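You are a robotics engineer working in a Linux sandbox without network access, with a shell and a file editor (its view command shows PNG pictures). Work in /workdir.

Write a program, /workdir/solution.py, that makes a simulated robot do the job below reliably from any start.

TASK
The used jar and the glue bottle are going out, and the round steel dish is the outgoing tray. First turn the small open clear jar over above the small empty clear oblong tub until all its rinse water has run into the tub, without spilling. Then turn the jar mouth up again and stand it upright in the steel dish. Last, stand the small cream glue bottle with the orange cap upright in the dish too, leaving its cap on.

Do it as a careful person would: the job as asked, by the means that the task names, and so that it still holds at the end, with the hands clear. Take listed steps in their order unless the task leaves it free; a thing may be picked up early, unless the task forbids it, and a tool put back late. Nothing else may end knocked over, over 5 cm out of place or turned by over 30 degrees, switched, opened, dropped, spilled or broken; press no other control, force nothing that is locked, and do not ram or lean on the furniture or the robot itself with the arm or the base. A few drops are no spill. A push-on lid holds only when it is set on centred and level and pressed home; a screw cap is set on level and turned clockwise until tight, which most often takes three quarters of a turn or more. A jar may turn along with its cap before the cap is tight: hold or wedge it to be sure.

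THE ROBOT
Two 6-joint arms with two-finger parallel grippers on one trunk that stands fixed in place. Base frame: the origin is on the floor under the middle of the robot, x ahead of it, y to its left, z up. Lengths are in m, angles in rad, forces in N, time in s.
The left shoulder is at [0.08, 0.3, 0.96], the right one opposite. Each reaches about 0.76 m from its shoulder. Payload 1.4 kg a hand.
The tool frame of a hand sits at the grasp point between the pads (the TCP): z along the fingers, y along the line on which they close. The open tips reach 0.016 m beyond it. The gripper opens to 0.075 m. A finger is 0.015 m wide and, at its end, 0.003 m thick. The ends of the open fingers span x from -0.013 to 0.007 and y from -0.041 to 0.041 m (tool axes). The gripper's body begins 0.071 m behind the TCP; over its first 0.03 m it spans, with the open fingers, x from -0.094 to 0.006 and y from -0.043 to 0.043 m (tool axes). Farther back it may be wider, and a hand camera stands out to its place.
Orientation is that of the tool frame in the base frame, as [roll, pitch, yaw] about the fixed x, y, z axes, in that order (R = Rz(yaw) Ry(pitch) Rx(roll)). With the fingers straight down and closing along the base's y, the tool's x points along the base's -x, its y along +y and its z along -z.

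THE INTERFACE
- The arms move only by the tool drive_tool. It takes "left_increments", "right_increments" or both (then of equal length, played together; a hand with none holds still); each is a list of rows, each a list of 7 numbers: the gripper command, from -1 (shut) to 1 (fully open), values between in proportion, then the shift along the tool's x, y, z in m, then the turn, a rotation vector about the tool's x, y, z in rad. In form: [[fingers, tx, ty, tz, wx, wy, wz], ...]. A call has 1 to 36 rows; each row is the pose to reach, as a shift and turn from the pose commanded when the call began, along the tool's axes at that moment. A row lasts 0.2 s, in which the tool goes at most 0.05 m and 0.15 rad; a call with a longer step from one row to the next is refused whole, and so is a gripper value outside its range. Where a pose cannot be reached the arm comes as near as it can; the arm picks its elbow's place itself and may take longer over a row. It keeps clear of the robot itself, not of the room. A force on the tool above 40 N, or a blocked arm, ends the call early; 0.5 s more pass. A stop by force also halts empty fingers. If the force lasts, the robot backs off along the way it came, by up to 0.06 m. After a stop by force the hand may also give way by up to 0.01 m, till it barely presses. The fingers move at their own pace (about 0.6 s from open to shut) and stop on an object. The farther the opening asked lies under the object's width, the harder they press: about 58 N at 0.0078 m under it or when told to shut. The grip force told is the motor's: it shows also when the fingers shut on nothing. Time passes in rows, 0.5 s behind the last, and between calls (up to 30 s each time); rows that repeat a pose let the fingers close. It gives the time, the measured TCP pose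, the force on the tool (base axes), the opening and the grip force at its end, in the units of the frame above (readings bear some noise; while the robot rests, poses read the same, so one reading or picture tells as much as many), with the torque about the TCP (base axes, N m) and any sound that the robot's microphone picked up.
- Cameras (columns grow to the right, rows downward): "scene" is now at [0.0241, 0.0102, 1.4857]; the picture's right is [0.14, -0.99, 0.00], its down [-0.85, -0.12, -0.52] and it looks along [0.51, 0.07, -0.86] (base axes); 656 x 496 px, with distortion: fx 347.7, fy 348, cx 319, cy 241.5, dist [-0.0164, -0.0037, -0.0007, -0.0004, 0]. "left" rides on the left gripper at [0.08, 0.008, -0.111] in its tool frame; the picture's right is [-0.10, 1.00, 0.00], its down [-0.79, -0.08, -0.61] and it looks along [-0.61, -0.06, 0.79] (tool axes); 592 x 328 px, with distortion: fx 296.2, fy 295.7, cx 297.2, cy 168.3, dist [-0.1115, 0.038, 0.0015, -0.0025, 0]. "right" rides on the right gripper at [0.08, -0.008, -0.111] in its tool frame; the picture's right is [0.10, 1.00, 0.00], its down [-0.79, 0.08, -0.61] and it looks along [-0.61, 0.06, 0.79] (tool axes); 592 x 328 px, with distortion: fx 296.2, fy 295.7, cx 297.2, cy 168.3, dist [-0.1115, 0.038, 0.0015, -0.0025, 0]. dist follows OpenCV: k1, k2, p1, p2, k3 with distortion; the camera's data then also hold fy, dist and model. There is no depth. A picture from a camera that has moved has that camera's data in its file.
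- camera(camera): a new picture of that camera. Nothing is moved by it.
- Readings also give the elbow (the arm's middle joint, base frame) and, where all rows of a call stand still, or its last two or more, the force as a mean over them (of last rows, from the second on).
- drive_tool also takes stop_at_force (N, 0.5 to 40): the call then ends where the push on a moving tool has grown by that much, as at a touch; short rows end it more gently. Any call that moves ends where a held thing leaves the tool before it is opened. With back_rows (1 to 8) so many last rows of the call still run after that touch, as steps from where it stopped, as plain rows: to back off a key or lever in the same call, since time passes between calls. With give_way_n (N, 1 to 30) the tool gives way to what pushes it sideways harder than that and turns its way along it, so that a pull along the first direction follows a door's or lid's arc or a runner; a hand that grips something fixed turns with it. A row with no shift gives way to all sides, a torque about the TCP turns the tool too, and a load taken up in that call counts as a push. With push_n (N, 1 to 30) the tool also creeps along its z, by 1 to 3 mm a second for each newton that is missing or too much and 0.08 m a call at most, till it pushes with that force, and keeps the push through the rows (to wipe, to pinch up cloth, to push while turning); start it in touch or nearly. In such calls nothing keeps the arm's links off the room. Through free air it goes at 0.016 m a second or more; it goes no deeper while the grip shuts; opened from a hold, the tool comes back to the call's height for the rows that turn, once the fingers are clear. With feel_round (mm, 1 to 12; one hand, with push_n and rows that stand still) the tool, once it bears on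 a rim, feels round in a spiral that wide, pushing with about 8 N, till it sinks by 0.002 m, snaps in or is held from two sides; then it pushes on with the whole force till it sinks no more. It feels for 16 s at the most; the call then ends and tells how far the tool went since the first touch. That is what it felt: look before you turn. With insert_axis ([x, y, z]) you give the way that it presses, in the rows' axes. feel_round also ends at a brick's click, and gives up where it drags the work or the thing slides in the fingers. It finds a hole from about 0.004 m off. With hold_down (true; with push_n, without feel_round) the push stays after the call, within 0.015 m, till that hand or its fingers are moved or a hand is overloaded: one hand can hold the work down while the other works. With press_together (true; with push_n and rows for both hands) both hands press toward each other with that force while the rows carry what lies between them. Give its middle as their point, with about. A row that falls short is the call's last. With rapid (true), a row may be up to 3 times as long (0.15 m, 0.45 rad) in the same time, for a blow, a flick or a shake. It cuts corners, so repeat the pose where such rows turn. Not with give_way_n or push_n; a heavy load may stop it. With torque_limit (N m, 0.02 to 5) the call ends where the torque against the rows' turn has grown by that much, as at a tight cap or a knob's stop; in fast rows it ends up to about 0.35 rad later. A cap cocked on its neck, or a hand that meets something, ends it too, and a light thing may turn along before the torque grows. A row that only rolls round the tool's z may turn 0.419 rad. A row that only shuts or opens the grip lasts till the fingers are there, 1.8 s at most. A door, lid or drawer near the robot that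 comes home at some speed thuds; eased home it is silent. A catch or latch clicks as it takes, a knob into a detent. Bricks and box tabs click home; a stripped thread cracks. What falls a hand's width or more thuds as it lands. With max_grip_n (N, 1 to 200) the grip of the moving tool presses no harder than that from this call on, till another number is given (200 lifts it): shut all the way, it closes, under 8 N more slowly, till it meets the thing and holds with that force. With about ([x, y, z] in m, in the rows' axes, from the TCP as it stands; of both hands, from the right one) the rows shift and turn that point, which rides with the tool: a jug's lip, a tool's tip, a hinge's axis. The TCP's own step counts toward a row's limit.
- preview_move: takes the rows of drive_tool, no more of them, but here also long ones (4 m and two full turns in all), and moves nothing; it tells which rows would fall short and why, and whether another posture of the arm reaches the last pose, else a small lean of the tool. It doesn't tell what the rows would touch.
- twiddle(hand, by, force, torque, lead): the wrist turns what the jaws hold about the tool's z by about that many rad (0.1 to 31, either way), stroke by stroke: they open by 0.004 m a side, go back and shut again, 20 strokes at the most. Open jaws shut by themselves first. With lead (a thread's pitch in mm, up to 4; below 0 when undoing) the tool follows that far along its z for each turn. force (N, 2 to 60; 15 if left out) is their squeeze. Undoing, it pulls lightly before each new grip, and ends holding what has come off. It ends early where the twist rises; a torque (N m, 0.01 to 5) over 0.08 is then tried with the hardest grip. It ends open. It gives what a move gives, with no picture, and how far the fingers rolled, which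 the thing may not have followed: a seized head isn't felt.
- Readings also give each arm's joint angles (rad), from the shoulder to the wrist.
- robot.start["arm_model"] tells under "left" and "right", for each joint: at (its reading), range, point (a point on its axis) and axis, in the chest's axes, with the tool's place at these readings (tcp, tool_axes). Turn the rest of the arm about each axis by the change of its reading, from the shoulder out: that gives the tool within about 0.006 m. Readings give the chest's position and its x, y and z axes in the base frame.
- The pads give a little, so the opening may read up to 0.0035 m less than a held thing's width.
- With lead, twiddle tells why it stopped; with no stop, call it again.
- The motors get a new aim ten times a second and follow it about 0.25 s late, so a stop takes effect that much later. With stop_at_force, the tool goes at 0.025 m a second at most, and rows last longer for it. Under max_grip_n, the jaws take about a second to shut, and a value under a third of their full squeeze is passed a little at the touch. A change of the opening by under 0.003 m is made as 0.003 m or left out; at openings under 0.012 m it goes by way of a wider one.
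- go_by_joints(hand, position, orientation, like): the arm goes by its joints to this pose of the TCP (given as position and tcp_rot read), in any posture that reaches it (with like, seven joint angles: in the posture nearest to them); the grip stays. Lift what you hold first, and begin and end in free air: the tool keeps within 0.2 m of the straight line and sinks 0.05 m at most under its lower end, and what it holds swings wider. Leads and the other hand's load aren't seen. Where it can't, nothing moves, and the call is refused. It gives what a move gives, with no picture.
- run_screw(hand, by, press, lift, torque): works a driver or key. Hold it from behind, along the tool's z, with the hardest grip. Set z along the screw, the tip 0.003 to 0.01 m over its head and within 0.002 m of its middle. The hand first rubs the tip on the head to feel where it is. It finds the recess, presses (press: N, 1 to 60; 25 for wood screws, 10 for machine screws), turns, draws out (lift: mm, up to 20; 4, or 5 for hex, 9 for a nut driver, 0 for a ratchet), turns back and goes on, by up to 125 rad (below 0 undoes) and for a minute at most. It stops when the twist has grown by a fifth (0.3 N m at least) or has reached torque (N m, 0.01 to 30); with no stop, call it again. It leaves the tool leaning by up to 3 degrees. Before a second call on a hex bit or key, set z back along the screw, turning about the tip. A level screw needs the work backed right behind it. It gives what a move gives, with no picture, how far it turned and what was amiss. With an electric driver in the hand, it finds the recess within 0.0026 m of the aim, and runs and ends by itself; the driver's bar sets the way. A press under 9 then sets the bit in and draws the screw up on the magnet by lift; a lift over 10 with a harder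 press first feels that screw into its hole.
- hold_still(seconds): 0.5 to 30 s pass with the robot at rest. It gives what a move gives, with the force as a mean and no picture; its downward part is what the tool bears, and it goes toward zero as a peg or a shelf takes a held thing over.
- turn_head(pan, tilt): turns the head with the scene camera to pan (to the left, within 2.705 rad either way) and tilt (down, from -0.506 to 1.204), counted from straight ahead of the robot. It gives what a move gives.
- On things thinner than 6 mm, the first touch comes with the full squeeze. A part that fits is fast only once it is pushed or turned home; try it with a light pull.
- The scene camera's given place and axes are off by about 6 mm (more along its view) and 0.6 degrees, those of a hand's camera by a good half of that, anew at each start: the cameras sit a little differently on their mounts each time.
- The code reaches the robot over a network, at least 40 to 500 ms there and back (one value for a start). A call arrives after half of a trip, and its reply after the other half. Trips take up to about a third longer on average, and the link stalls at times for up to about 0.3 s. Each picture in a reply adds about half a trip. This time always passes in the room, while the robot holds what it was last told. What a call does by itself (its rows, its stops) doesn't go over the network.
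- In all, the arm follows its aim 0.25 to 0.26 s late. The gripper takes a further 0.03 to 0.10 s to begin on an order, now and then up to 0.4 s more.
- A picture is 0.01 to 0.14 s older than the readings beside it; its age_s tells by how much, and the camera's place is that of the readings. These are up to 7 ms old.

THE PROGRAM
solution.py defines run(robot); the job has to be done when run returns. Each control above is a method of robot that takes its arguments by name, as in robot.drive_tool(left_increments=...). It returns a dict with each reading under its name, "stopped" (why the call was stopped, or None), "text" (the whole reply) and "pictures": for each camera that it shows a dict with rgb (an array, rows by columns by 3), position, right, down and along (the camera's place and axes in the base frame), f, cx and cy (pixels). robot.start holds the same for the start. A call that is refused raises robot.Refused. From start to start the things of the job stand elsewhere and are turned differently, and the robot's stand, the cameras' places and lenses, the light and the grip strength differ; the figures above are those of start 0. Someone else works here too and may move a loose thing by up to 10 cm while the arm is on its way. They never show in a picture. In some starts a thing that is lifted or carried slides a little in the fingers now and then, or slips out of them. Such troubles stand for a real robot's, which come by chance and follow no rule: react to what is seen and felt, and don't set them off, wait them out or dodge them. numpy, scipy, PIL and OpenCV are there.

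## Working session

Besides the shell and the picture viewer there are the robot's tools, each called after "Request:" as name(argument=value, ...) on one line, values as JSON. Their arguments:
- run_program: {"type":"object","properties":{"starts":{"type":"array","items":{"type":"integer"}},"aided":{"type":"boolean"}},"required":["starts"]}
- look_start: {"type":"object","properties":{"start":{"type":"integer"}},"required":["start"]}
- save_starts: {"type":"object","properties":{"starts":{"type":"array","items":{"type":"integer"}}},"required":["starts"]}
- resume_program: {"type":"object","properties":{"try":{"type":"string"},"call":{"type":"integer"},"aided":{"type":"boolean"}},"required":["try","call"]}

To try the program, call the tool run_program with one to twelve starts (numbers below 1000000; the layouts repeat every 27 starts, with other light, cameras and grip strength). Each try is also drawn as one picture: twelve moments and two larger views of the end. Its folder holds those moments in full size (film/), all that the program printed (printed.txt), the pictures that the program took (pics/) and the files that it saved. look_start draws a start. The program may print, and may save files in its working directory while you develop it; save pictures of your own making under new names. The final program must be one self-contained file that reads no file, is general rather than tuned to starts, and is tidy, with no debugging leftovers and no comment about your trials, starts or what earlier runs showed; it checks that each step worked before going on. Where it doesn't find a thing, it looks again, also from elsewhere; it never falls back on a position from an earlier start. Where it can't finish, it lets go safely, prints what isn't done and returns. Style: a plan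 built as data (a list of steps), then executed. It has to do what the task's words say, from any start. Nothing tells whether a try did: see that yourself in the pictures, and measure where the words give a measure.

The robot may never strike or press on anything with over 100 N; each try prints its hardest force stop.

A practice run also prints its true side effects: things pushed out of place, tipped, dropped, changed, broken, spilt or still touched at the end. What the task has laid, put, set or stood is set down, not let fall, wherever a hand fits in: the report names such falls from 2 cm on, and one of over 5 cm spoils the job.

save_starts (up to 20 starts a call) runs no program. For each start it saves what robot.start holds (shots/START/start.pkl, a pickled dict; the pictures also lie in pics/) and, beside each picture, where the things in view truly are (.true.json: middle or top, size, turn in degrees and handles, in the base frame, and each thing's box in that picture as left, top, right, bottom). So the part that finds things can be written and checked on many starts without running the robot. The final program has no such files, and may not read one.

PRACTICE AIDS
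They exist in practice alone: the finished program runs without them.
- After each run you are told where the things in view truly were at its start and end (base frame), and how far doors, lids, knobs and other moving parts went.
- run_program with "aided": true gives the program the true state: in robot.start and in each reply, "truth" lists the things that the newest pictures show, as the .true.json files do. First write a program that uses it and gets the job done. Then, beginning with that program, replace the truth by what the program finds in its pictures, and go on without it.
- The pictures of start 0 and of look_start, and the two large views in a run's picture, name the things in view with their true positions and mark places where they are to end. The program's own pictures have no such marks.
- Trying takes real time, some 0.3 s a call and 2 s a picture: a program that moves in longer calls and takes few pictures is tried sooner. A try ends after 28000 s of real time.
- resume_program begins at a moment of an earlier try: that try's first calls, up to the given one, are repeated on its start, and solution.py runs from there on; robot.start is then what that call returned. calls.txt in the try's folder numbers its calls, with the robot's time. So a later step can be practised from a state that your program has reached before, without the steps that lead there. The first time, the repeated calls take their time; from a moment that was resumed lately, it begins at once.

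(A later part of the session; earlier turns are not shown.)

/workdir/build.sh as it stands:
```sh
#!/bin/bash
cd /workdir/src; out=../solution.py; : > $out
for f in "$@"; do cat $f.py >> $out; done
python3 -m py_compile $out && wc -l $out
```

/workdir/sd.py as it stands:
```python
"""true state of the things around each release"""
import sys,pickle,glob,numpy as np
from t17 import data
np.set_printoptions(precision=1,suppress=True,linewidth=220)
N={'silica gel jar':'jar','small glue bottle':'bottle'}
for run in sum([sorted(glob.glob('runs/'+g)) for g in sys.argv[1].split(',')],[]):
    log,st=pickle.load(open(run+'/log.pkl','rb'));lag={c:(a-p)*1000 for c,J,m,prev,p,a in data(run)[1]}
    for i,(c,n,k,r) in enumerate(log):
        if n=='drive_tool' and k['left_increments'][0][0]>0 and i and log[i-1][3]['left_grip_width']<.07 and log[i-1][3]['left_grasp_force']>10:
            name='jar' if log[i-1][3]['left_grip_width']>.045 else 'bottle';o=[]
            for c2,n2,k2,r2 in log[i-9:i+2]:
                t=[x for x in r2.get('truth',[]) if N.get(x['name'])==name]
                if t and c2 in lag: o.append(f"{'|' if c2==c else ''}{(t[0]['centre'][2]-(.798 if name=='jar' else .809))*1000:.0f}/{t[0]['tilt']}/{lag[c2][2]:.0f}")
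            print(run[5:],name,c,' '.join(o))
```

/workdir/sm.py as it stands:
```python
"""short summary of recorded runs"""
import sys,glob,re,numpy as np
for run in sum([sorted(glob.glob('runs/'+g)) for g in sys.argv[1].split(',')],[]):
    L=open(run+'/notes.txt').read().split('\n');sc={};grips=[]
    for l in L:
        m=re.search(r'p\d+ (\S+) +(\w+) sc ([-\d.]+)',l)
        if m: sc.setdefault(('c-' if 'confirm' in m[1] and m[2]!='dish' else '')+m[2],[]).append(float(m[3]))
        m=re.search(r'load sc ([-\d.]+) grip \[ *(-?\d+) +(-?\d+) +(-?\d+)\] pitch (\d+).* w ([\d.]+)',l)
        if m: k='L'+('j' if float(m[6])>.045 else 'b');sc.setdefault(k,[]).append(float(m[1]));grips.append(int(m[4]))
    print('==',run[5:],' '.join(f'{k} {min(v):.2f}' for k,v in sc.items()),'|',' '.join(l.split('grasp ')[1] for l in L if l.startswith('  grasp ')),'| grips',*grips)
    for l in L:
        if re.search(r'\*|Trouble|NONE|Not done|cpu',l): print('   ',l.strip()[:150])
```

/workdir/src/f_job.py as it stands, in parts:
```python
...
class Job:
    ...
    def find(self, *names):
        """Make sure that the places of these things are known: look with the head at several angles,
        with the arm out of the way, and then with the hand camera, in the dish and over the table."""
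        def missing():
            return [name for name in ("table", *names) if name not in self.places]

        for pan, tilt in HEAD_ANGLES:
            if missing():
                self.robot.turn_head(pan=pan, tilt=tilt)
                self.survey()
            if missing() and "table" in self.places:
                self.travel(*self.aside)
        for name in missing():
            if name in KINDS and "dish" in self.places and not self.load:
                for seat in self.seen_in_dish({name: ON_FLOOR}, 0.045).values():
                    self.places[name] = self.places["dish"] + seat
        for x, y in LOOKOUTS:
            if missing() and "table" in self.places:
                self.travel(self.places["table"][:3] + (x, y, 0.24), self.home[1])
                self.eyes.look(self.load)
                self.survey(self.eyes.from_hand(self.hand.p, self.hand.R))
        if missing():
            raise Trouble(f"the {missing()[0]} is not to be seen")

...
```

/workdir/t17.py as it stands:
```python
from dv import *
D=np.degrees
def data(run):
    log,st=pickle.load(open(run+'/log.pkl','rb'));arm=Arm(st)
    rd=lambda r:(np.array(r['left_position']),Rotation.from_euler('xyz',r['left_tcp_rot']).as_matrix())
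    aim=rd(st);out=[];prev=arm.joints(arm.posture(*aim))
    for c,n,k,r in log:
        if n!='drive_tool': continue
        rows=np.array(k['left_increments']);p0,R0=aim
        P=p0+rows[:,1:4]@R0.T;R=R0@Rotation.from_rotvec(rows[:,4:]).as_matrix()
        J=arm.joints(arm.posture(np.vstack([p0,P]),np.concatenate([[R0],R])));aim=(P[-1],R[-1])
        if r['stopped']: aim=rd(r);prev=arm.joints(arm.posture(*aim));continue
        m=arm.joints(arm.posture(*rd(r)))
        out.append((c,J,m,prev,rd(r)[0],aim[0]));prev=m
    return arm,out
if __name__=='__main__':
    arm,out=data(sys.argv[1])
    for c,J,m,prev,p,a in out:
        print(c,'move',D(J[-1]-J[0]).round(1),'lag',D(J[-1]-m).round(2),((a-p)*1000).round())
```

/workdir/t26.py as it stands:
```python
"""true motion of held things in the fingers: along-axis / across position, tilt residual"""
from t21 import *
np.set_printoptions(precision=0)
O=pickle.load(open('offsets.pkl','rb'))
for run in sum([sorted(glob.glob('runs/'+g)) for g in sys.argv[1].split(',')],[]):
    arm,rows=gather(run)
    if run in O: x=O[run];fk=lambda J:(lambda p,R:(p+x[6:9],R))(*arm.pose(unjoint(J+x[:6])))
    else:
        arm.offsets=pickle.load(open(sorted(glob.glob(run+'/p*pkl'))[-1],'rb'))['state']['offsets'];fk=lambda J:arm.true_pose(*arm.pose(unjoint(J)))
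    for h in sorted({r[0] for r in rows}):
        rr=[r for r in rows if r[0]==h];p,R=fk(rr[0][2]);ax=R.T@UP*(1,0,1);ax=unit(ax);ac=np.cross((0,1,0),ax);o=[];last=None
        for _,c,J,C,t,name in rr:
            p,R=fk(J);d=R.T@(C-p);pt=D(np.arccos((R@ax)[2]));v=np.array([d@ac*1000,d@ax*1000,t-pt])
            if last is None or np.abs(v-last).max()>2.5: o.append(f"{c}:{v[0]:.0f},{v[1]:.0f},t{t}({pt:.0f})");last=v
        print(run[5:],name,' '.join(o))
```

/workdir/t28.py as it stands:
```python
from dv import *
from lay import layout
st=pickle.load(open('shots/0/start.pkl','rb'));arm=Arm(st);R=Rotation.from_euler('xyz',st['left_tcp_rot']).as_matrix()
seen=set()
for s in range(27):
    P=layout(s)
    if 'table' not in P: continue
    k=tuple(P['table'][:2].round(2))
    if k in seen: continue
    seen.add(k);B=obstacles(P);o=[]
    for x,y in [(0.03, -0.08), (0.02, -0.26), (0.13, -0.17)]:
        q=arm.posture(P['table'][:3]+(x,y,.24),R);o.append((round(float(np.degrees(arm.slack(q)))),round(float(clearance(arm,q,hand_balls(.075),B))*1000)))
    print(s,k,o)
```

Request:
run_program(starts=[25,20,11], aided=true)

```text
start 25: the program ran to its end; ended at 174 s after 92 calls; force stops 0; side effects: none; picture: runs/018_start25/film.png
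truly, at the start (base frame, m): silica gel jar middle [0.437, 0.129, 0.784], turned 118.0 degrees; dry box middle [0.584, -0.05, 0.77], turned -99.0 degrees; nut dish top [0.408, -0.053, 0.754], turned 12.0 degrees; small glue bottle middle [0.294, 0.183, 0.795], turned 72.0 degrees; grey note card middle [0.382, -0.28, 0.838], its own corners [[0.315, -0.252, 0.746], [0.439, -0.237, 0.745], [0.448, -0.303, 0.933], [0.324, -0.317, 0.935]], 37% lying open; duct tape roll middle [0.4, -0.328, 0.824], turned 0.0 degrees; parts leaflet middle [0.443, -0.253, 0.849], its own corners [[0.311, -0.235, 0.744], [0.511, -0.343, 0.744], [0.515, -0.344, 0.954], [0.311, -0.225, 0.954]], 6% lying open; glue bottle cap middle [0.294, 0.183, 0.842], turned 72.0 degrees; bubble mailer middle [0.443, -0.208, 0.894], its own corners [[0.344, -0.215, 0.744], [0.542, -0.215, 0.744], [0.542, -0.215, 1.044], [0.344, -0.215, 1.044]], 3% lying open; clear tool box middle [0.448, -0.282, 0.805], turned -90.0 degrees; near blue lid flap middle [0.452, -0.413, 0.841], turned to 222.0 degrees (shut 0.0, open 222.0); rear blue lid flap middle [0.444, -0.175, 0.83], turned to 258.0 degrees (shut 0.0, open 258.0); white gauge strip middle [0.418, -0.447, 0.741], its own corners [[0.382, -0.475, 0.74], [0.463, -0.439, 0.74], [0.454, -0.419, 0.74], [0.373, -0.455, 0.74]], 100% lying open; steel parts dish middle [0.408, -0.053, 0.761], turned 12.0 degrees; nozzle pack middle [0.628, 0.128, 0.749], turned -8.0 degrees; big laptop escape key middle [0.504, -0.549, 0.76], slid to -0.0 (shut 0.0, open 0.002)
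truly, at the end (base frame, m): silica gel jar middle [0.397, -0.071, 0.798], turned 105.0 degrees; dry box middle [0.584, -0.05, 0.77], turned -99.0 degrees; nut dish top [0.408, -0.053, 0.754], turned 12.0 degrees; small glue bottle middle [0.427, -0.018, 0.809], turned 48.0 degrees; grey note card middle [0.381, -0.276, 0.837], its own corners [[0.314, -0.241, 0.746], [0.438, -0.229, 0.745], [0.448, -0.304, 0.929], [0.324, -0.317, 0.931]], 42% lying open; duct tape roll middle [0.4, -0.328, 0.824], turned 0.0 degrees; parts leaflet middle [0.443, -0.253, 0.849], its own corners [[0.311, -0.235, 0.744], [0.511, -0.343, 0.744], [0.513, -0.344, 0.954], [0.311, -0.224, 0.954]], 5% lying open; bubble mailer middle [0.443, -0.208, 0.894], its own corners [[0.344, -0.215, 0.744], [0.542, -0.215, 0.744], [0.542, -0.215, 1.044], [0.344, -0.215, 1.044]], 3% lying open; clear tool box middle [0.448, -0.282, 0.805], turned -90.0 degrees; near blue lid flap middle [0.452, -0.413, 0.841], turned to 222.0 degrees (shut 0.0, open 222.0); rear blue lid flap middle [0.444, -0.175, 0.83], turned to 258.0 degrees (shut 0.0, open 258.0); white gauge strip middle [0.418, -0.447, 0.741], its own corners [[0.382, -0.475, 0.74], [0.463, -0.439, 0.74], [0.454, -0.419, 0.74], [0.373, -0.455, 0.74]], 100% lying open; fuse case middle [0.555, -0.294, 0.774], turned -90.0 degrees; steel parts dish middle [0.408, -0.053, 0.761], turned 12.0 degrees; glue bottle cap middle [0.427, -0.018, 0.856], turned 48.0 degrees; big laptop escape key middle [0.504, -0.549, 0.76], slid to -0.0 (shut 0.0, open 0.002)
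truly, parts that move: near blue lid flap turns from 0 (shut) to 222 (open) degrees: 222 at the start, 222 to 222 on the way, 222 at the end; rear blue lid flap turns from 0 (shut) to 258 (open) degrees: 258 at the start, 258 to 258 on the way, 258 at the end; big laptop escape key slides from 0 (shut) to 2 (open) mm: -0 at the start, -0 to -0 on the way, -0 at the end; small printer start button slides from 0 (shut) to 2 (open) mm: -0 at the start, -0 to -0 on the way, -0 at the end; small printer arm slides from 6 (shut) to -130 (open) mm: -0 at the start, -0 to -0 on the way, -0 at the end; small printer head slides from -90 (shut) to 20 (open) mm: 0 at the start, 0 to 0 on the way, 0 at the end; big laptop s key slides from 0 (shut) to 2 (open) mm: -0 at the start, -0 to -0 on the way, -0 at the end

start 20: the program ran to its end; ended at 215 s after 117 calls; force stops 0; side effects: none; picture: runs/018_start20/film.png
truly, at the start (base frame, m): silica gel jar middle [0.5, 0.2, 0.784], turned 95.0 degrees; dry box middle [0.596, -0.025, 0.77], turned -118.0 degrees; nut dish top [0.383, -0.066, 0.754], turned -64.0 degrees; small glue bottle middle [0.432, 0.097, 0.795], turned 60.0 degrees; grey note card middle [0.435, -0.285, 0.841], its own corners [[0.369, -0.263, 0.746], [0.493, -0.25, 0.744], [0.5, -0.303, 0.937], [0.376, -0.314, 0.939]], 30% lying open; duct tape roll middle [0.45, -0.328, 0.824], turned 0.0 degrees; parts leaflet middle [0.493, -0.253, 0.849], its own corners [[0.361, -0.235, 0.744], [0.561, -0.343, 0.744], [0.564, -0.344, 0.954], [0.361, -0.225, 0.954]], 5% lying open; glue bottle cap middle [0.432, 0.097, 0.842], turned 60.0 degrees; bubble mailer middle [0.493, -0.208, 0.894], its own corners [[0.394, -0.215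, 0.744], [0.592, -0.215, 0.744], [0.592, -0.215, 1.044], [0.394, -0.215, 1.044]], 3% lying open; clear tool box middle [0.498, -0.282, 0.805], turned -90.0 degrees; near blue lid flap middle [0.502, -0.413, 0.841], turned to 222.0 degrees (shut 0.0, open 222.0); rear blue lid flap middle [0.494, -0.175, 0.83], turned to 258.0 degrees (shut 0.0, open 258.0); white gauge strip middle [0.468, -0.447, 0.741], its own corners [[0.432, -0.475, 0.74], [0.513, -0.439, 0.74], [0.504, -0.419, 0.74], [0.423, -0.455, 0.74]], 100% lying open; steel parts dish middle [0.383, -0.066, 0.761], turned -64.0 degrees; fuse case middle [0.605, -0.294, 0.774], turned -90.0 degrees; nozzle pack middle [0.678, 0.128, 0.749], turned -8.0 degrees
truly, at the end (base frame, m): silica gel jar middle [0.369, -0.088, 0.798], turned 73.0 degrees; dry box middle [0.596, -0.025, 0.77], turned -118.0 degrees; nut dish top [0.383, -0.066, 0.754], turned -64.0 degrees; small glue bottle middle [0.406, -0.034, 0.809], turned -110.0 degrees; grey note card middle [0.435, -0.285, 0.841], its own corners [[0.369, -0.263, 0.746], [0.493, -0.25, 0.744], [0.5, -0.303, 0.937], [0.376, -0.314, 0.939]], 30% lying open; duct tape roll middle [0.45, -0.328, 0.824], turned 0.0 degrees; parts leaflet middle [0.493, -0.253, 0.849], its own corners [[0.361, -0.235, 0.744], [0.561, -0.343, 0.744], [0.564, -0.344, 0.954], [0.361, -0.225, 0.954]], 5% lying open; bubble mailer middle [0.493, -0.208, 0.894], its own corners [[0.394, -0.215, 0.744], [0.592, -0.215, 0.744], [0.592, -0.215, 1.044], [0.394, -0.215, 1.044]], 3% lying open; clear tool box middle [0.498, -0.282, 0.805], turned -90.0 degrees; near blue lid flap middle [0.502, -0.413, 0.841], turned to 222.0 degrees (shut 0.0, open 222.0); rear blue lid flap middle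 [0.494, -0.175, 0.83], turned to 258.0 degrees (shut 0.0, open 258.0); white gauge strip middle [0.468, -0.447, 0.741], its own corners [[0.432, -0.475, 0.74], [0.513, -0.439, 0.74], [0.504, -0.419, 0.74], [0.423, -0.455, 0.74]], 100% lying open; steel parts dish middle [0.383, -0.066, 0.761], turned -64.0 degrees; glue bottle cap middle [0.406, -0.034, 0.856], turned -110.0 degrees; big laptop escape key middle [0.554, -0.549, 0.76], slid to -0.0 (shut 0.0, open 0.002); big laptop s key middle [0.504, -0.6, 0.76], slid to -0.0 (shut 0.0, open 0.002)
truly, parts that move: near blue lid flap turns from 0 (shut) to 222 (open) degrees: 222 at the start, 222 to 222 on the way, 222 at the end; rear blue lid flap turns from 0 (shut) to 258 (open) degrees: 258 at the start, 258 to 258 on the way, 258 at the end; small printer start button slides from 0 (shut) to 2 (open) mm: -0 at the start, -0 to -0 on the way, -0 at the end; small printer head slides from -90 (shut) to 20 (open) mm: 0 at the start, 0 to 0 on the way, 0 at the end; big laptop s key slides from 0 (shut) to 2 (open) mm: -0 at the start, -0 to -0 on the way, -0 at the end; big laptop space key slides from 0 (shut) to 2 (open) mm: -0 at the start, -0 to -0 on the way, -0 at the end; big laptop escape key slides from 0 (shut) to 2 (open) mm: -0 at the start, -0 to -0 on the way, -0 at the end

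start 11: the program ran to its end; ended at 143 s after 92 calls; force stops 0; side effects: none; picture: runs/018_start11/film.png
truly, at the start (base frame, m): silica gel jar middle [0.438, 0.143, 0.784], turned 107.0 degrees; dry box middle [0.606, -0.011, 0.77], turned -147.0 degrees; nut dish top [0.389, 0.004, 0.754], turned 88.0 degrees; small glue bottle middle [0.347, 0.198, 0.795], turned 121.0 degrees; glue bottle cap middle [0.347, 0.198, 0.842], turned 121.0 degrees; grey note card middle [0.433, -0.287, 0.841], its own corners [[0.367, -0.267, 0.746], [0.492, -0.256, 0.744], [0.498, -0.303, 0.939], [0.373, -0.313, 0.94]], 27% lying open; duct tape roll middle [0.45, -0.328, 0.824], turned 0.0 degrees; parts leaflet middle [0.493, -0.253, 0.849], its own corners [[0.361, -0.235, 0.744], [0.561, -0.343, 0.744], [0.564, -0.344, 0.954], [0.361, -0.225, 0.954]], 5% lying open; bubble mailer middle [0.493, -0.208, 0.894], its own corners [[0.394, -0.215, 0.744], [0.592, -0.215, 0.744], [0.592, -0.215, 1.044], [0.394, -0.215, 1.044]], 3% lying open; clear tool box middle [0.498, -0.282, 0.805], turned -90.0 degrees; near blue lid flap middle [0.502, -0.413, 0.841], turned to 222.0 degrees (shut 0.0, open 222.0); rear blue lid flap middle [0.494, -0.175, 0.83], turned to 258.0 degrees (shut 0.0, open 258.0); white gauge strip middle [0.468, -0.447, 0.741], its own corners [[0.432, -0.475, 0.74], [0.513, -0.439, 0.74], [0.504, -0.419, 0.74], [0.423, -0.455, 0.74]], 100% lying open; steel parts dish middle [0.389, 0.004, 0.761], turned 88.0 degrees; nozzle pack middle [0.678, 0.128, 0.749], turned -8.0 degrees; big laptop s key middle [0.504, -0.6, 0.76], slid to -0.0 (shut 0.0, open 0.002)
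truly, at the end (base frame, m): silica gel jar middle [0.375, -0.018, 0.798], turned 82.0 degrees; dry box middle [0.606, -0.011, 0.77], turned -147.0 degrees; nut dish top [0.389, 0.004, 0.754], turned 88.0 degrees; small glue bottle middle [0.407, 0.032, 0.809], turned -75.0 degrees; grey note card middle [0.433, -0.287, 0.841], its own corners [[0.367, -0.267, 0.746], [0.492, -0.256, 0.744], [0.498, -0.303, 0.939], [0.373, -0.313, 0.94]], 27% lying open; duct tape roll middle [0.45, -0.328, 0.824], turned 0.0 degrees; parts leaflet middle [0.493, -0.253, 0.849], its own corners [[0.361, -0.235, 0.744], [0.561, -0.343, 0.744], [0.564, -0.344, 0.954], [0.361, -0.225, 0.954]], 5% lying open; bubble mailer middle [0.493, -0.208, 0.894], its own corners [[0.394, -0.215, 0.744], [0.592, -0.215, 0.744], [0.592, -0.215, 1.044], [0.394, -0.215, 1.044]], 3% lying open; clear tool box middle [0.498, -0.282, 0.805], turned -90.0 degrees; near blue lid flap middle [0.502, -0.413, 0.841], turned to 222.0 degrees (shut 0.0, open 222.0); rear blue lid flap middle [0.494, -0.175, 0.83], turned to 258.0 degrees (shut 0.0, open 258.0); white gauge strip middle [0.468, -0.447, 0.741], its own corners [[0.432, -0.475, 0.74], [0.513, -0.439, 0.74], [0.504, -0.419, 0.74], [0.423, -0.455, 0.74]], 100% lying open; glue bottle cap middle [0.407, 0.032, 0.856], turned -75.0 degrees; steel parts dish middle [0.389, 0.004, 0.761], turned 88.0 degrees; big laptop s key middle [0.504, -0.6, 0.76], slid to -0.0 (shut 0.0, open 0.002); nozzle pack middle [0.678, 0.128, 0.749], turned -8.0 degrees
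truly, parts that move: near blue lid flap turns from 0 (shut) to 222 (open) degrees: 222 at the start, 222 to 222 on the way, 222 at the end; rear blue lid flap turns from 0 (shut) to 258 (open) degrees: 258 at the start, 258 to 258 on the way, 258 at the end; big laptop s key slides from 0 (shut) to 2 (open) mm: -0 at the start, -0 to -0 on the way, -0 at the end; small printer start button slides from 0 (shut) to 2 (open) mm: -0 at the start, -0 to -0 on the way, -0 at the end; small printer arm slides from 6 (shut) to -130 (open) mm: -0 at the start, -0 to -0 on the way, -0 at the end; small printer head slides from -90 (shut) to 20 (open) mm: 0 at the start, 0 to 0 on the way, 0 at the end
```

```bash
cd /workdir && export OMP_NUM_THREADS=1 OPENBLAS_NUM_THREADS=1; python3 sm.py '018_*' | cut -c1-230; python3 sd.py '018_*'; python3 t26.py '018_*'
```

```text
== 018_start11 jar 0.36 Lj 0.35 tub 0.34 dish 0.32 c-jar 0.33 bottle 0.39 Lb 0.25 c-bottle 0.33 | jar 120 az 80 bottle 90 az -115 | grips 33 35 34 23 32 32 33 30 62 62 65 64 65 64
    cpu 19 calls 92 seats {'jar': [-15, -21], 'bottle': [20, 30]} true {'jar': [-14, -22], 'bottle': [18, 28]}
== 018_start20 jar 0.34 Lj 0.35 tub 0.31 dish 0.26 c-jar 0.34 bottle 0.39 Lb 0.28 c-bottle 0.51 | jar 120 az 90 bottle 100 az -130 bottle 100 az -130 | grips 31 34 34 32 32 31 31 31 87 65 63 64 65 64
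    * moved jar [ 0.372 -0.09   0.798] -> [ 0.369 -0.088  0.798] tilt 0 call 48
    Trouble while trying to take the glue bottle: the bottle slid in the fingers
    cpu 19 calls 117 seats {'jar': [-13, -21], 'bottle': [22, 31]} true {'jar': [-14, -22], 'bottle': [23, 32]}
== 018_start25 jar 0.35 Lj 0.36 tub 0.34 dish 0.31 c-jar 0.39 bottle 0.33 Lb 0.36 c-bottle 0.44 | jar 120 az 80 bottle 110 az 80 | grips 30 33 30 22 30 29 30 30 60 65 64 64 64
    * moved bottle [0.294 0.183 0.795] -> [0.297 0.183 0.795] tilt 0 call 66
    cpu 19 calls 92 seats {'jar': [-12, -14], 'bottle': [20, 39]} true {'jar': [-11, -18], 'bottle': [19, 35]}
018_start11 jar 45 48/2/-5 42/2/-3 13/2/-4 9/2/-4 6/2/-4 3/2/-5 1/2/-6 0/1/-9 0/1/-4 |0/0/-3 0/0/9
018_start11 bottle 87 22/1/-4 19/1/-5 15/1/-4 11/1/-4 8/1/-5 5/1/-5 1/1/-5 0/1/-7 0/1/-4 |0/0/-4 0/0/7
018_start20 jar 47 47/1/-4 15/1/-5 9/1/-3 7/1/-5 4/1/-5 1/1/-5 0/1/-8 0/1/-11 0/1/-6 |0/0/-5 0/0/9
018_start20 bottle 75 56/2/-3 35/1/-4 -1/2/-4 -5/2/-5 -7/2/-5 -12/2/-5 -14/2/-6 -14/2/-9 -14/2/-5 |-14/0/-5 -14/0/7
018_start20 bottle 112 23/1/-7 13/1/-3 12/1/-6 9/1/-7 5/1/-6 2/1/-7 0/1/-8 0/1/-11 0/1/-4 |0/0/-3 0/0/4
018_start25 jar 47 45/2/-2 17/2/-6 13/3/-6 9/3/-6 7/3/-7 3/3/-7 1/3/-8 1/2/-11 1/2/-6 |0/0/-6 0/0/10
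018_start25 bottle 87 18/1/-4 16/1/-5 12/1/-5 8/1/-5 5/1/-5 1/1/-5 0/1/-7 0/1/-11 0/1/-5 |0/0/-4 0/0/11
018_start11 jar 15:3,10,t0(1) 18:5,7,t40(41) 24:3,10,t142(142) 32:6,8,t2(1) 39:3,8,t2(1)
018_start11 bottle 64:-0,-3,t0(0) 85:2,-4,t1(0)
018_start20 jar 15:5,13,t0(0) 18:6,7,t40(40) 24:2,15,t141(141) 26:4,9,t48(49) 27:2,13,t3(2) 29:3,7,t2(1) 32:5,6,t1(4)
018_start20 bottle 63:3,-4,t1(1) 64:6,-36,t4(2)
018_start20 bottle 91:2,-6,t0(1) 92:4,-12,t3(3) 94:7,-12,t2(1) 102:10,-12,t1(1)
018_start25 jar 15:3,9,t0(0) 24:2,12,t142(142) 26:4,9,t49(49) 29:8,6,t1(1)
018_start25 bottle 66:6,-8,t0(0) 81:6,-10,t1(0)
```

```bash
cd /workdir && sed -i 's/for x,y in .*/for x,y in [(-0.03, -0.07), (-0.04, -0.21)]:/; s/(x,y,.24)/(x,y,.21)/' t28.py && export OMP_NUM_THREADS=1 OPENBLAS_NUM_THREADS=1; python3 t28.py; sed -i 's/^LOOKOUTS = .*/LOOKOUTS = [(-0.03, -0.07, 0.21), (-0.04, -0.21, 0.21)]     # from the table'"'"'s corner/; s/for x, y in LOOKOUTS:/for lookout in LOOKOUTS:/; s/\[:3\] + (x, y, 0.24), self.home/[:3] + lookout, self.home/' src/f_job.py; ./build.sh a_head b_arm c_see c_shapes d_hand c_eyes e_plan f_job z_rec
```

```text
0 (np.float64(0.36), np.float64(0.22)) [(16, 92), (8, 134)]
1 (np.float64(0.31), np.float64(0.27)) [(18, 107), (16, 109)]
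2 (np.float64(0.31), np.float64(0.22)) [(18, 118), (13, 109)]
7 (np.float64(0.26), np.float64(0.27)) [(18, 71), (18, 63)]
8 (np.float64(0.26), np.float64(0.22)) [(19, 71), (16, 63)]
1347 ../solution.py
```

Request:
run_program(starts=[108,109,110,111,113,114,115,116,118,120,121,122], aided=true)

```text
start 108: the program ran to its end; ended at 223 s after 146 calls; force stops 0; side effects: none; picture: runs/019_start108/film.png
truly, at the start (base frame, m): silica gel jar middle [0.499, 0.134, 0.784], turned 115.0 degrees; dry box middle [0.67, -0.032, 0.77], turned -119.0 degrees; nut dish top [0.483, -0.026, 0.754], turned 17.0 degrees; small glue bottle middle [0.403, 0.206, 0.795], turned -143.0 degrees; glue bottle cap middle [0.403, 0.206, 0.842], turned -143.0 degrees; grey note card middle [0.483, -0.288, 0.842], its own corners [[0.418, -0.267, 0.745], [0.542, -0.257, 0.744], [0.547, -0.303, 0.939], [0.423, -0.313, 0.94]], 27% lying open; duct tape roll middle [0.5, -0.328, 0.824], turned 0.0 degrees; parts leaflet middle [0.543, -0.253, 0.849], its own corners [[0.411, -0.235, 0.744], [0.611, -0.343, 0.744], [0.614, -0.344, 0.954], [0.411, -0.225, 0.954]], 5% lying open; bubble mailer middle [0.543, -0.208, 0.894], its own corners [[0.444, -0.215, 0.744], [0.642, -0.215, 0.744], [0.642, -0.215, 1.044], [0.444, -0.215, 1.044]], 3% lying open; clear tool box middle [0.548, -0.282, 0.805], turned -90.0 degrees; near blue lid flap middle [0.552, -0.413, 0.841], turned to 222.0 degrees (shut 0.0, open 222.0); rear blue lid flap middle [0.544, -0.175, 0.83], turned to 258.0 degrees (shut 0.0, open 258.0); white gauge strip middle [0.518, -0.447, 0.741], its own corners [[0.482, -0.475, 0.74], [0.563, -0.439, 0.74], [0.554, -0.419, 0.74], [0.473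, -0.455, 0.74]], 100% lying open; steel parts dish middle [0.483, -0.026, 0.761], turned 17.0 degrees; fuse case middle [0.655, -0.294, 0.774], turned -90.0 degrees; nozzle pack middle [0.728, 0.128, 0.749], turned -8.0 degrees
truly, at the end (base frame, m): silica gel jar middle [0.474, -0.048, 0.798], turned 102.0 degrees; dry box middle [0.67, -0.032, 0.77], turned -119.0 degrees; nut dish top [0.483, -0.026, 0.754], turned 18.0 degrees; small glue bottle middle [0.498, 0.011, 0.809], turned 52.0 degrees; grey note card middle [0.483, -0.288, 0.842], its own corners [[0.418, -0.267, 0.745], [0.542, -0.257, 0.744], [0.547, -0.303, 0.939], [0.423, -0.313, 0.94]], 27% lying open; duct tape roll middle [0.5, -0.328, 0.824], turned 0.0 degrees; parts leaflet middle [0.543, -0.253, 0.849], its own corners [[0.411, -0.235, 0.744], [0.611, -0.343, 0.744], [0.614, -0.344, 0.954], [0.411, -0.225, 0.954]], 5% lying open; bubble mailer middle [0.543, -0.208, 0.894], its own corners [[0.444, -0.215, 0.744], [0.642, -0.215, 0.744], [0.642, -0.215, 1.044], [0.444, -0.215, 1.044]], 3% lying open; clear tool box middle [0.548, -0.282, 0.805], turned -90.0 degrees; near blue lid flap middle [0.552, -0.413, 0.841], turned to 222.0 degrees (shut 0.0, open 222.0); rear blue lid flap middle [0.544, -0.175, 0.83], turned to 258.0 degrees (shut 0.0, open 258.0); white gauge strip middle [0.518, -0.447, 0.741], its own corners [[0.482, -0.475, 0.74], [0.563, -0.439, 0.74], [0.554, -0.419, 0.74], [0.473, -0.455, 0.74]], 100% lying open; glue bottle cap middle [0.498, 0.011, 0.856], turned 52.0 degrees; steel parts dish middle [0.483, -0.026, 0.761], turned 18.0 degrees; big laptop escape key middle [0.604, -0.549, 0.76], slid to -0.0 (shut 0.0, open 0.002); big laptop s key middle [0.554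, -0.6, 0.76], slid to -0.0 (shut 0.0, open 0.002)
truly, parts that move: near blue lid flap turns from 0 (shut) to 222 (open) degrees: 222 at the start, 222 to 222 on the way, 222 at the end; rear blue lid flap turns from 0 (shut) to 258 (open) degrees: 258 at the start, 258 to 258 on the way, 258 at the end; small printer start button slides from 0 (shut) to 2 (open) mm: -0 at the start, -0 to -0 on the way, -0 at the end; small printer arm slides from 6 (shut) to -130 (open) mm: -0 at the start, -0 to -0 on the way, -0 at the end; small printer head slides from -90 (shut) to 20 (open) mm: 0 at the start, 0 to 0 on the way, 0 at the end; big laptop escape key slides from 0 (shut) to 2 (open) mm: -0 at the start, -0 to -0 on the way, -0 at the end; big laptop s key slides from 0 (shut) to 2 (open) mm: -0 at the start, -0 to -0 on the way, -0 at the end

start 109: the program ran to its end; ended at 195 s after 115 calls; force stops 0; side effects: none; picture: runs/019_start109/film.png
truly, at the start (base frame, m): silica gel jar middle [0.483, 0.181, 0.784], turned 65.0 degrees; dry box middle [0.622, 0.012, 0.77], turned -7.0 degrees; nut dish top [0.433, 0.0, 0.754], turned -179.0 degrees; small glue bottle middle [0.378, 0.168, 0.795], turned -96.0 degrees; glue bottle cap middle [0.378, 0.168, 0.842], turned -96.0 degrees; grey note card middle [0.435, -0.235, 0.84], its own corners [[0.369, -0.21, 0.746], [0.494, -0.199, 0.745], [0.501, -0.253, 0.937], [0.376, -0.265, 0.938]], 31% lying open; duct tape roll middle [0.45, -0.278, 0.824], turned 0.0 degrees; parts leaflet middle [0.493, -0.203, 0.849], its own corners [[0.361, -0.185, 0.744], [0.561, -0.293, 0.744], [0.565, -0.294, 0.954], [0.361, -0.175, 0.954]], 6% lying open; bubble mailer middle [0.493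, -0.158, 0.894], its own corners [[0.394, -0.165, 0.744], [0.592, -0.165, 0.744], [0.592, -0.165, 1.044], [0.394, -0.165, 1.044]], 3% lying open; clear tool box middle [0.498, -0.232, 0.805], turned -90.0 degrees; rear blue lid flap middle [0.494, -0.125, 0.83], turned to 258.0 degrees (shut 0.0, open 258.0); near blue lid flap middle [0.502, -0.363, 0.841], turned to 222.0 degrees (shut 0.0, open 222.0); white gauge strip middle [0.468, -0.397, 0.741], its own corners [[0.432, -0.425, 0.74], [0.513, -0.389, 0.74], [0.504, -0.369, 0.74], [0.423, -0.405, 0.74]], 100% lying open; steel parts dish middle [0.433, 0.0, 0.761], turned -179.0 degrees; fuse case middle [0.605, -0.244, 0.774], turned -90.0 degrees; nozzle pack middle [0.678, 0.178, 0.749], turned -8.0 degrees
truly, at the end (base frame, m): silica gel jar middle [0.427, -0.021, 0.798], turned 61.0 degrees; dry box middle [0.622, 0.012, 0.77], turned -7.0 degrees; nut dish top [0.433, 0.0, 0.754], turned -179.0 degrees; small glue bottle middle [0.446, 0.043, 0.809], turned 102.0 degrees; grey note card middle [0.435, -0.235, 0.84], its own corners [[0.369, -0.21, 0.746], [0.494, -0.199, 0.745], [0.501, -0.253, 0.937], [0.376, -0.265, 0.938]], 31% lying open; duct tape roll middle [0.45, -0.278, 0.824], turned 0.0 degrees; parts leaflet middle [0.493, -0.203, 0.849], its own corners [[0.361, -0.185, 0.744], [0.561, -0.293, 0.744], [0.565, -0.294, 0.954], [0.361, -0.175, 0.954]], 6% lying open; bubble mailer middle [0.493, -0.158, 0.894], its own corners [[0.394, -0.165, 0.744], [0.592, -0.165, 0.744], [0.592, -0.165, 1.044], [0.394, -0.165, 1.044]], 3% lying open; clear tool box middle [0.498, -0.232, 0.805], turned -90.0 degrees; rear blue lid flap middle [0.494, -0.125, 0.83], turned to 258.0 degrees (shut 0.0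, open 258.0); near blue lid flap middle [0.502, -0.363, 0.841], turned to 222.0 degrees (shut 0.0, open 222.0); white gauge strip middle [0.468, -0.397, 0.741], its own corners [[0.432, -0.425, 0.74], [0.513, -0.389, 0.74], [0.504, -0.369, 0.74], [0.423, -0.405, 0.74]], 100% lying open; glue bottle cap middle [0.446, 0.043, 0.856], turned 102.0 degrees; steel parts dish middle [0.433, 0.0, 0.761], turned -179.0 degrees; nozzle pack middle [0.678, 0.178, 0.749], turned -8.0 degrees; big laptop escape key middle [0.554, -0.499, 0.76], slid to -0.0 (shut 0.0, open 0.002)
truly, parts that move: rear blue lid flap turns from 0 (shut) to 258 (open) degrees: 258 at the start, 258 to 258 on the way, 258 at the end; near blue lid flap turns from 0 (shut) to 222 (open) degrees: 222 at the start, 222 to 222 on the way, 222 at the end; big laptop escape key slides from 0 (shut) to 2 (open) mm: -0 at the start, -0 to -0 on the way, -0 at the end; small printer start button slides from 0 (shut) to 2 (open) mm: -0 at the start, -0 to -0 on the way, -0 at the end; small printer arm slides from 6 (shut) to -130 (open) mm: -0 at the start, -0 to -0 on the way, -0 at the end; small printer head slides from -90 (shut) to 20 (open) mm: 0 at the start, 0 to 0 on the way, 0 at the end

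start 110: the program ran to its end; ended at 155 s after 89 calls; force stops 0; side effects: none; picture: runs/019_start110/film.png
truly, at the start (base frame, m): silica gel jar middle [0.563, 0.148, 0.784], turned -140.0 degrees; dry box middle [0.615, -0.045, 0.77], turned -110.0 degrees; nut dish top [0.402, -0.019, 0.754], turned 6.0 degrees; small glue bottle middle [0.423, 0.116, 0.795], turned 47.0 degrees; grey note card middle [0.433, -0.285, 0.841], its own corners [[0.367, -0.262, 0.746], [0.491, -0.25, 0.745], [0.499, -0.303, 0.937], [0.374, -0.315, 0.938]], 30% lying open; duct tape roll middle [0.45, -0.328, 0.824], turned 0.0 degrees; glue bottle cap middle [0.423, 0.116, 0.842], turned 47.0 degrees; parts leaflet middle [0.493, -0.253, 0.849], its own corners [[0.361, -0.235, 0.744], [0.561, -0.343, 0.744], [0.565, -0.344, 0.954], [0.361, -0.225, 0.954]], 6% lying open; bubble mailer middle [0.493, -0.208, 0.894], its own corners [[0.394, -0.215, 0.744], [0.592, -0.215, 0.744], [0.592, -0.215, 1.044], [0.394, -0.215, 1.044]], 3% lying open; clear tool box middle [0.498, -0.282, 0.805], turned -90.0 degrees; rear blue lid flap middle [0.494, -0.175, 0.83], turned to 258.0 degrees (shut 0.0, open 258.0); near blue lid flap middle [0.502, -0.413, 0.841], turned to 222.0 degrees (shut 0.0, open 222.0); white gauge strip middle [0.468, -0.447, 0.741], its own corners [[0.432, -0.475, 0.74], [0.513, -0.439, 0.74], [0.504, -0.419, 0.74], [0.423, -0.455, 0.74]], 100% lying open; steel parts dish middle [0.402, -0.019, 0.761], turned 6.0 degrees; nozzle pack middle [0.678, 0.128, 0.749], turned -8.0 degrees; big laptop escape key middle [0.554, -0.549, 0.76], slid to -0.0 (shut 0.0, open 0.002)
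truly, at the end (base frame, m): silica gel jar middle [0.421, -0.007, 0.798], turned -20.0 degrees; dry box middle [0.615, -0.045, 0.77], turned -110.0 degrees; nut dish top [0.402, -0.019, 0.754], turned 6.0 degrees; small glue bottle middle [0.375, -0.042, 0.809], turned -169.0 degrees; grey note card middle [0.433, -0.285, 0.841], its own corners [[0.367, -0.262, 0.746], [0.491, -0.25, 0.744], [0.499, -0.303, 0.937], [0.374, -0.315, 0.938]], 30% lying open; duct tape roll middle [0.45, -0.328, 0.824], turned 0.0 degrees; parts leaflet middle [0.493, -0.253, 0.849], its own corners [[0.361, -0.235, 0.744], [0.561, -0.343, 0.744], [0.565, -0.344, 0.954], [0.361, -0.225, 0.954]], 5% lying open; bubble mailer middle [0.493, -0.208, 0.894], its own corners [[0.394, -0.215, 0.744], [0.592, -0.215, 0.744], [0.592, -0.215, 1.044], [0.394, -0.215, 1.044]], 3% lying open; clear tool box middle [0.498, -0.282, 0.805], turned -90.0 degrees; rear blue lid flap middle [0.494, -0.175, 0.83], turned to 258.0 degrees (shut 0.0, open 258.0); near blue lid flap middle [0.502, -0.413, 0.841], turned to 222.0 degrees (shut 0.0, open 222.0); white gauge strip middle [0.468, -0.447, 0.741], its own corners [[0.432, -0.475, 0.74], [0.513, -0.439, 0.74], [0.504, -0.419, 0.74], [0.423, -0.455, 0.74]], 100% lying open; glue bottle cap middle [0.375, -0.042, 0.856], turned -169.0 degrees; steel parts dish middle [0.402, -0.019, 0.761], turned 6.0 degrees; big laptop escape key middle [0.554, -0.549, 0.76], slid to -0.0 (shut 0.0, open 0.002); big laptop s key middle [0.504, -0.6, 0.76], slid to -0.0 (shut 0.0, open 0.002)
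truly, parts that move: rear blue lid flap turns from 0 (shut) to 258 (open) degrees: 258 at the start, 258 to 258 on the way, 258 at the end; near blue lid flap turns from 0 (shut) to 222 (open) degrees: 222 at the start, 222 to 222 on the way, 222 at the end; big laptop escape key slides from 0 (shut) to 2 (open) mm: -0 at the start, -0 to -0 on the way, -0 at the end; small printer start button slides from 0 (shut) to 2 (open) mm: -0 at the start, -0 to -0 on the way, -0 at the end; small printer arm slides from 6 (shut) to -130 (open) mm: -0 at the start, -0 to -0 on the way, -0 at the end; small printer head slides from -90 (shut) to 20 (open) mm: 0 at the start, 0 to 0 on the way, 0 at the end; big laptop s key slides from 0 (shut) to 2 (open) mm: -0 at the start, -0 to -0 on the way, -0 at the end

start 111: the program ran to its end; ended at 137 s after 96 calls; force stops 0; side effects: none; picture: runs/019_start111/film.png
truly, at the start (base frame, m): silica gel jar middle [0.521, 0.186, 0.784], turned 64.0 degrees; dry box middle [0.627, -0.008, 0.77], turned -104.0 degrees; nut dish top [0.392, 0.003, 0.754], turned -71.0 degrees; small glue bottle middle [0.419, 0.156, 0.795], turned 111.0 degrees; grey note card middle [0.433, -0.287, 0.841], its own corners [[0.368, -0.266, 0.746], [0.492, -0.254, 0.744], [0.498, -0.303, 0.938], [0.374, -0.314, 0.939]], 28% lying open; glue bottle cap middle [0.419, 0.156, 0.842], turned 111.0 degrees; duct tape roll middle [0.45, -0.328, 0.824], turned 0.0 degrees; parts leaflet middle [0.493, -0.253, 0.849], its own corners [[0.361, -0.235, 0.744], [0.561, -0.343, 0.744], [0.564, -0.344, 0.954], [0.361, -0.225, 0.954]], 5% lying open; bubble mailer middle [0.493, -0.208, 0.894], its own corners [[0.394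, -0.215, 0.744], [0.592, -0.215, 0.744], [0.592, -0.215, 1.044], [0.394, -0.215, 1.044]], 3% lying open; clear tool box middle [0.498, -0.282, 0.805], turned -90.0 degrees; near blue lid flap middle [0.502, -0.413, 0.841], turned to 222.0 degrees (shut 0.0, open 222.0); rear blue lid flap middle [0.494, -0.175, 0.83], turned to 258.0 degrees (shut 0.0, open 258.0); white gauge strip middle [0.468, -0.447, 0.741], its own corners [[0.432, -0.475, 0.74], [0.513, -0.439, 0.74], [0.504, -0.419, 0.74], [0.423, -0.455, 0.74]], 100% lying open; steel parts dish middle [0.392, 0.003, 0.761], turned -71.0 degrees; nozzle pack middle [0.678, 0.128, 0.749], turned -8.0 degrees; big laptop s key middle [0.504, -0.6, 0.76], slid to -0.0 (shut 0.0, open 0.002)
truly, at the end (base frame, m): silica gel jar middle [0.381, -0.015, 0.798], turned 37.0 degrees; dry box middle [0.627, -0.008, 0.77], turned -104.0 degrees; nut dish top [0.392, 0.003, 0.754], turned -71.0 degrees; small glue bottle middle [0.414, 0.031, 0.809], turned 92.0 degrees; grey note card middle [0.433, -0.287, 0.841], its own corners [[0.368, -0.266, 0.746], [0.492, -0.254, 0.744], [0.498, -0.303, 0.938], [0.374, -0.314, 0.939]], 28% lying open; duct tape roll middle [0.45, -0.328, 0.824], turned 0.0 degrees; parts leaflet middle [0.493, -0.253, 0.849], its own corners [[0.361, -0.235, 0.744], [0.561, -0.343, 0.744], [0.564, -0.344, 0.954], [0.361, -0.225, 0.954]], 5% lying open; bubble mailer middle [0.493, -0.208, 0.894], its own corners [[0.394, -0.215, 0.744], [0.592, -0.215, 0.744], [0.592, -0.215, 1.044], [0.394, -0.215, 1.044]], 3% lying open; clear tool box middle [0.498, -0.282, 0.805], turned -90.0 degrees; near blue lid flap middle [0.502, -0.413, 0.841], turned to 222.0 degrees (shut 0.0, open 222.0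); rear blue lid flap middle [0.494, -0.175, 0.83], turned to 258.0 degrees (shut 0.0, open 258.0); white gauge strip middle [0.468, -0.447, 0.741], its own corners [[0.432, -0.475, 0.74], [0.513, -0.439, 0.74], [0.504, -0.419, 0.74], [0.423, -0.455, 0.74]], 100% lying open; glue bottle cap middle [0.414, 0.031, 0.856], turned 92.0 degrees; steel parts dish middle [0.392, 0.003, 0.761], turned -71.0 degrees; big laptop s key middle [0.504, -0.6, 0.76], slid to -0.0 (shut 0.0, open 0.002); nozzle pack middle [0.678, 0.128, 0.749], turned -8.0 degrees
truly, parts that move: near blue lid flap turns from 0 (shut) to 222 (open) degrees: 222 at the start, 222 to 222 on the way, 222 at the end; rear blue lid flap turns from 0 (shut) to 258 (open) degrees: 258 at the start, 258 to 258 on the way, 258 at the end; big laptop s key slides from 0 (shut) to 2 (open) mm: -0 at the start, -0 to -0 on the way, -0 at the end; small printer start button slides from 0 (shut) to 2 (open) mm: -0 at the start, -0 to -0 on the way, -0 at the end; small printer arm slides from 6 (shut) to -130 (open) mm: -0 at the start, -0 to -0 on the way, -0 at the end; small printer head slides from -90 (shut) to 20 (open) mm: 0 at the start, 0 to 0 on the way, 0 at the end

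start 113: the program ran to its end; ended at 174 s after 102 calls; force stops 0; side effects: none; picture: runs/019_start113/film.png
truly, at the start (base frame, m): silica gel jar middle [0.436, 0.235, 0.784], turned -38.0 degrees; dry box middle [0.603, 0.055, 0.77], turned 143.0 degrees; nut dish top [0.396, 0.021, 0.754], turned 160.0 degrees; small glue bottle middle [0.359, 0.154, 0.795], turned 138.0 degrees; grey note card middle [0.433, -0.227, 0.837], its own corners [[0.367, -0.194, 0.746], [0.491, -0.183, 0.745], [0.499, -0.255, 0.931], [0.375, -0.265, 0.932]], 39% lying open; glue bottle cap middle [0.359, 0.154, 0.842], turned 138.0 degrees; duct tape roll middle [0.45, -0.278, 0.824], turned 0.0 degrees; parts leaflet middle [0.493, -0.203, 0.849], its own corners [[0.361, -0.185, 0.744], [0.561, -0.293, 0.744], [0.565, -0.294, 0.954], [0.361, -0.175, 0.954]], 6% lying open; bubble mailer middle [0.493, -0.158, 0.894], its own corners [[0.394, -0.165, 0.744], [0.592, -0.165, 0.744], [0.592, -0.165, 1.044], [0.394, -0.165, 1.044]], 3% lying open; clear tool box middle [0.498, -0.232, 0.805], turned -90.0 degrees; near blue lid flap middle [0.502, -0.363, 0.841], turned to 222.0 degrees (shut 0.0, open 222.0); rear blue lid flap middle [0.494, -0.125, 0.83], turned to 258.0 degrees (shut 0.0, open 258.0); white gauge strip middle [0.468, -0.397, 0.741], its own corners [[0.432, -0.425, 0.74], [0.513, -0.389, 0.74], [0.504, -0.369, 0.74], [0.423, -0.405, 0.74]], 100% lying open; steel parts dish middle [0.396, 0.021, 0.761], turned 160.0 degrees; nozzle pack middle [0.678, 0.178, 0.749], turned -8.0 degrees; big laptop escape key middle [0.554, -0.499, 0.76], slid to -0.0 (shut 0.0, open 0.002)
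truly, at the end (base frame, m): silica gel jar middle [0.383, 0.003, 0.798], turned -74.0 degrees; dry box middle [0.603, 0.055, 0.77], turned 143.0 degrees; nut dish top [0.396, 0.021, 0.754], turned 160.0 degrees; small glue bottle middle [0.42, 0.057, 0.809], turned -86.0 degrees; grey note card middle [0.432, -0.223, 0.836], its own corners [[0.366, -0.184, 0.746], [0.491, -0.177, 0.745], [0.498, -0.257, 0.928], [0.373, -0.264, 0.929]], 44% lying open; duct tape roll middle [0.45, -0.278, 0.824], turned 0.0 degrees; parts leaflet middle [0.492, -0.202, 0.849], its own corners [[0.362, -0.184, 0.744], [0.561, -0.293, 0.744], [0.562, -0.293, 0.954], [0.361, -0.171, 0.954]], 6% lying open; bubble mailer middle [0.493, -0.158, 0.894], its own corners [[0.394, -0.165, 0.744], [0.592, -0.165, 0.744], [0.592, -0.165, 1.044], [0.394, -0.165, 1.044]], 3% lying open; clear tool box middle [0.498, -0.232, 0.805], turned -90.0 degrees; near blue lid flap middle [0.502, -0.363, 0.841], turned to 222.0 degrees (shut 0.0, open 222.0); rear blue lid flap middle [0.494, -0.125, 0.83], turned to 258.0 degrees (shut 0.0, open 258.0); glue bottle cap middle [0.42, 0.057, 0.856], turned -86.0 degrees; white gauge strip middle [0.468, -0.397, 0.741], its own corners [[0.432, -0.425, 0.74], [0.513, -0.389, 0.74], [0.504, -0.369, 0.74], [0.423, -0.405, 0.74]], 100% lying open; steel parts dish middle [0.396, 0.021, 0.761], turned 160.0 degrees; nozzle pack middle [0.678, 0.178, 0.749], turned -8.0 degrees; big laptop escape key middle [0.554, -0.499, 0.76], slid to -0.0 (shut 0.0, open 0.002)
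truly, parts that move: near blue lid flap turns from 0 (shut) to 222 (open) degrees: 222 at the start, 222 to 222 on the way, 222 at the end; rear blue lid flap turns from 0 (shut) to 258 (open) degrees: 258 at the start, 258 to 258 on the way, 258 at the end; big laptop escape key slides from 0 (shut) to 2 (open) mm: -0 at the start, -0 to -0 on the way, -0 at the end; small printer start button slides from 0 (shut) to 2 (open) mm: -0 at the start, -0 to -0 on the way, -0 at the end; small printer head slides from -90 (shut) to 20 (open) mm: 0 at the start, 0 to 0 on the way, 0 at the end; small printer arm slides from 6 (shut) to -130 (open) mm: -0 at the start, -0 to -0 on the way, -0 at the end; big laptop s key slides from 0 (shut) to 2 (open) mm: -0 at the start, -0 to -0 on the way, -0 at the end

start 114: the program ran to its end; ended at 159 s after 91 calls; force stops 0; side effects: none; picture: runs/019_start114/film.png
truly, at the start (base frame, m): silica gel jar middle [0.557, 0.164, 0.784], turned 131.0 degrees; dry box middle [0.605, -0.095, 0.77], turned -19.0 degrees; nut dish top [0.397, -0.058, 0.754], turned -162.0 degrees; small glue bottle middle [0.413, 0.142, 0.795], turned 104.0 degrees; grey note card middle [0.433, -0.284, 0.84], its own corners [[0.367, -0.26, 0.746], [0.491, -0.247, 0.745], [0.499, -0.303, 0.936], [0.374, -0.315, 0.938]], 31% lying open; duct tape roll middle [0.45, -0.328, 0.824], turned 0.0 degrees; glue bottle cap middle [0.413, 0.142, 0.842], turned 104.0 degrees; parts leaflet middle [0.493, -0.253, 0.849], its own corners [[0.361, -0.235, 0.744], [0.561, -0.343, 0.744], [0.564, -0.344, 0.954], [0.361, -0.225, 0.954]], 5% lying open; bubble mailer middle [0.493, -0.208, 0.894], its own corners [[0.394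, -0.215, 0.744], [0.592, -0.215, 0.744], [0.592, -0.215, 1.044], [0.394, -0.215, 1.044]], 3% lying open; clear tool box middle [0.498, -0.282, 0.805], turned -90.0 degrees; near blue lid flap middle [0.502, -0.413, 0.841], turned to 222.0 degrees (shut 0.0, open 222.0); rear blue lid flap middle [0.494, -0.175, 0.83], turned to 258.0 degrees (shut 0.0, open 258.0); white gauge strip middle [0.468, -0.447, 0.741], its own corners [[0.432, -0.475, 0.74], [0.513, -0.439, 0.74], [0.504, -0.419, 0.74], [0.423, -0.455, 0.74]], 100% lying open; steel parts dish middle [0.397, -0.058, 0.761], turned -162.0 degrees; nozzle pack middle [0.678, 0.128, 0.749], turned -8.0 degrees; big laptop s key middle [0.504, -0.6, 0.76], slid to -0.0 (shut 0.0, open 0.002)
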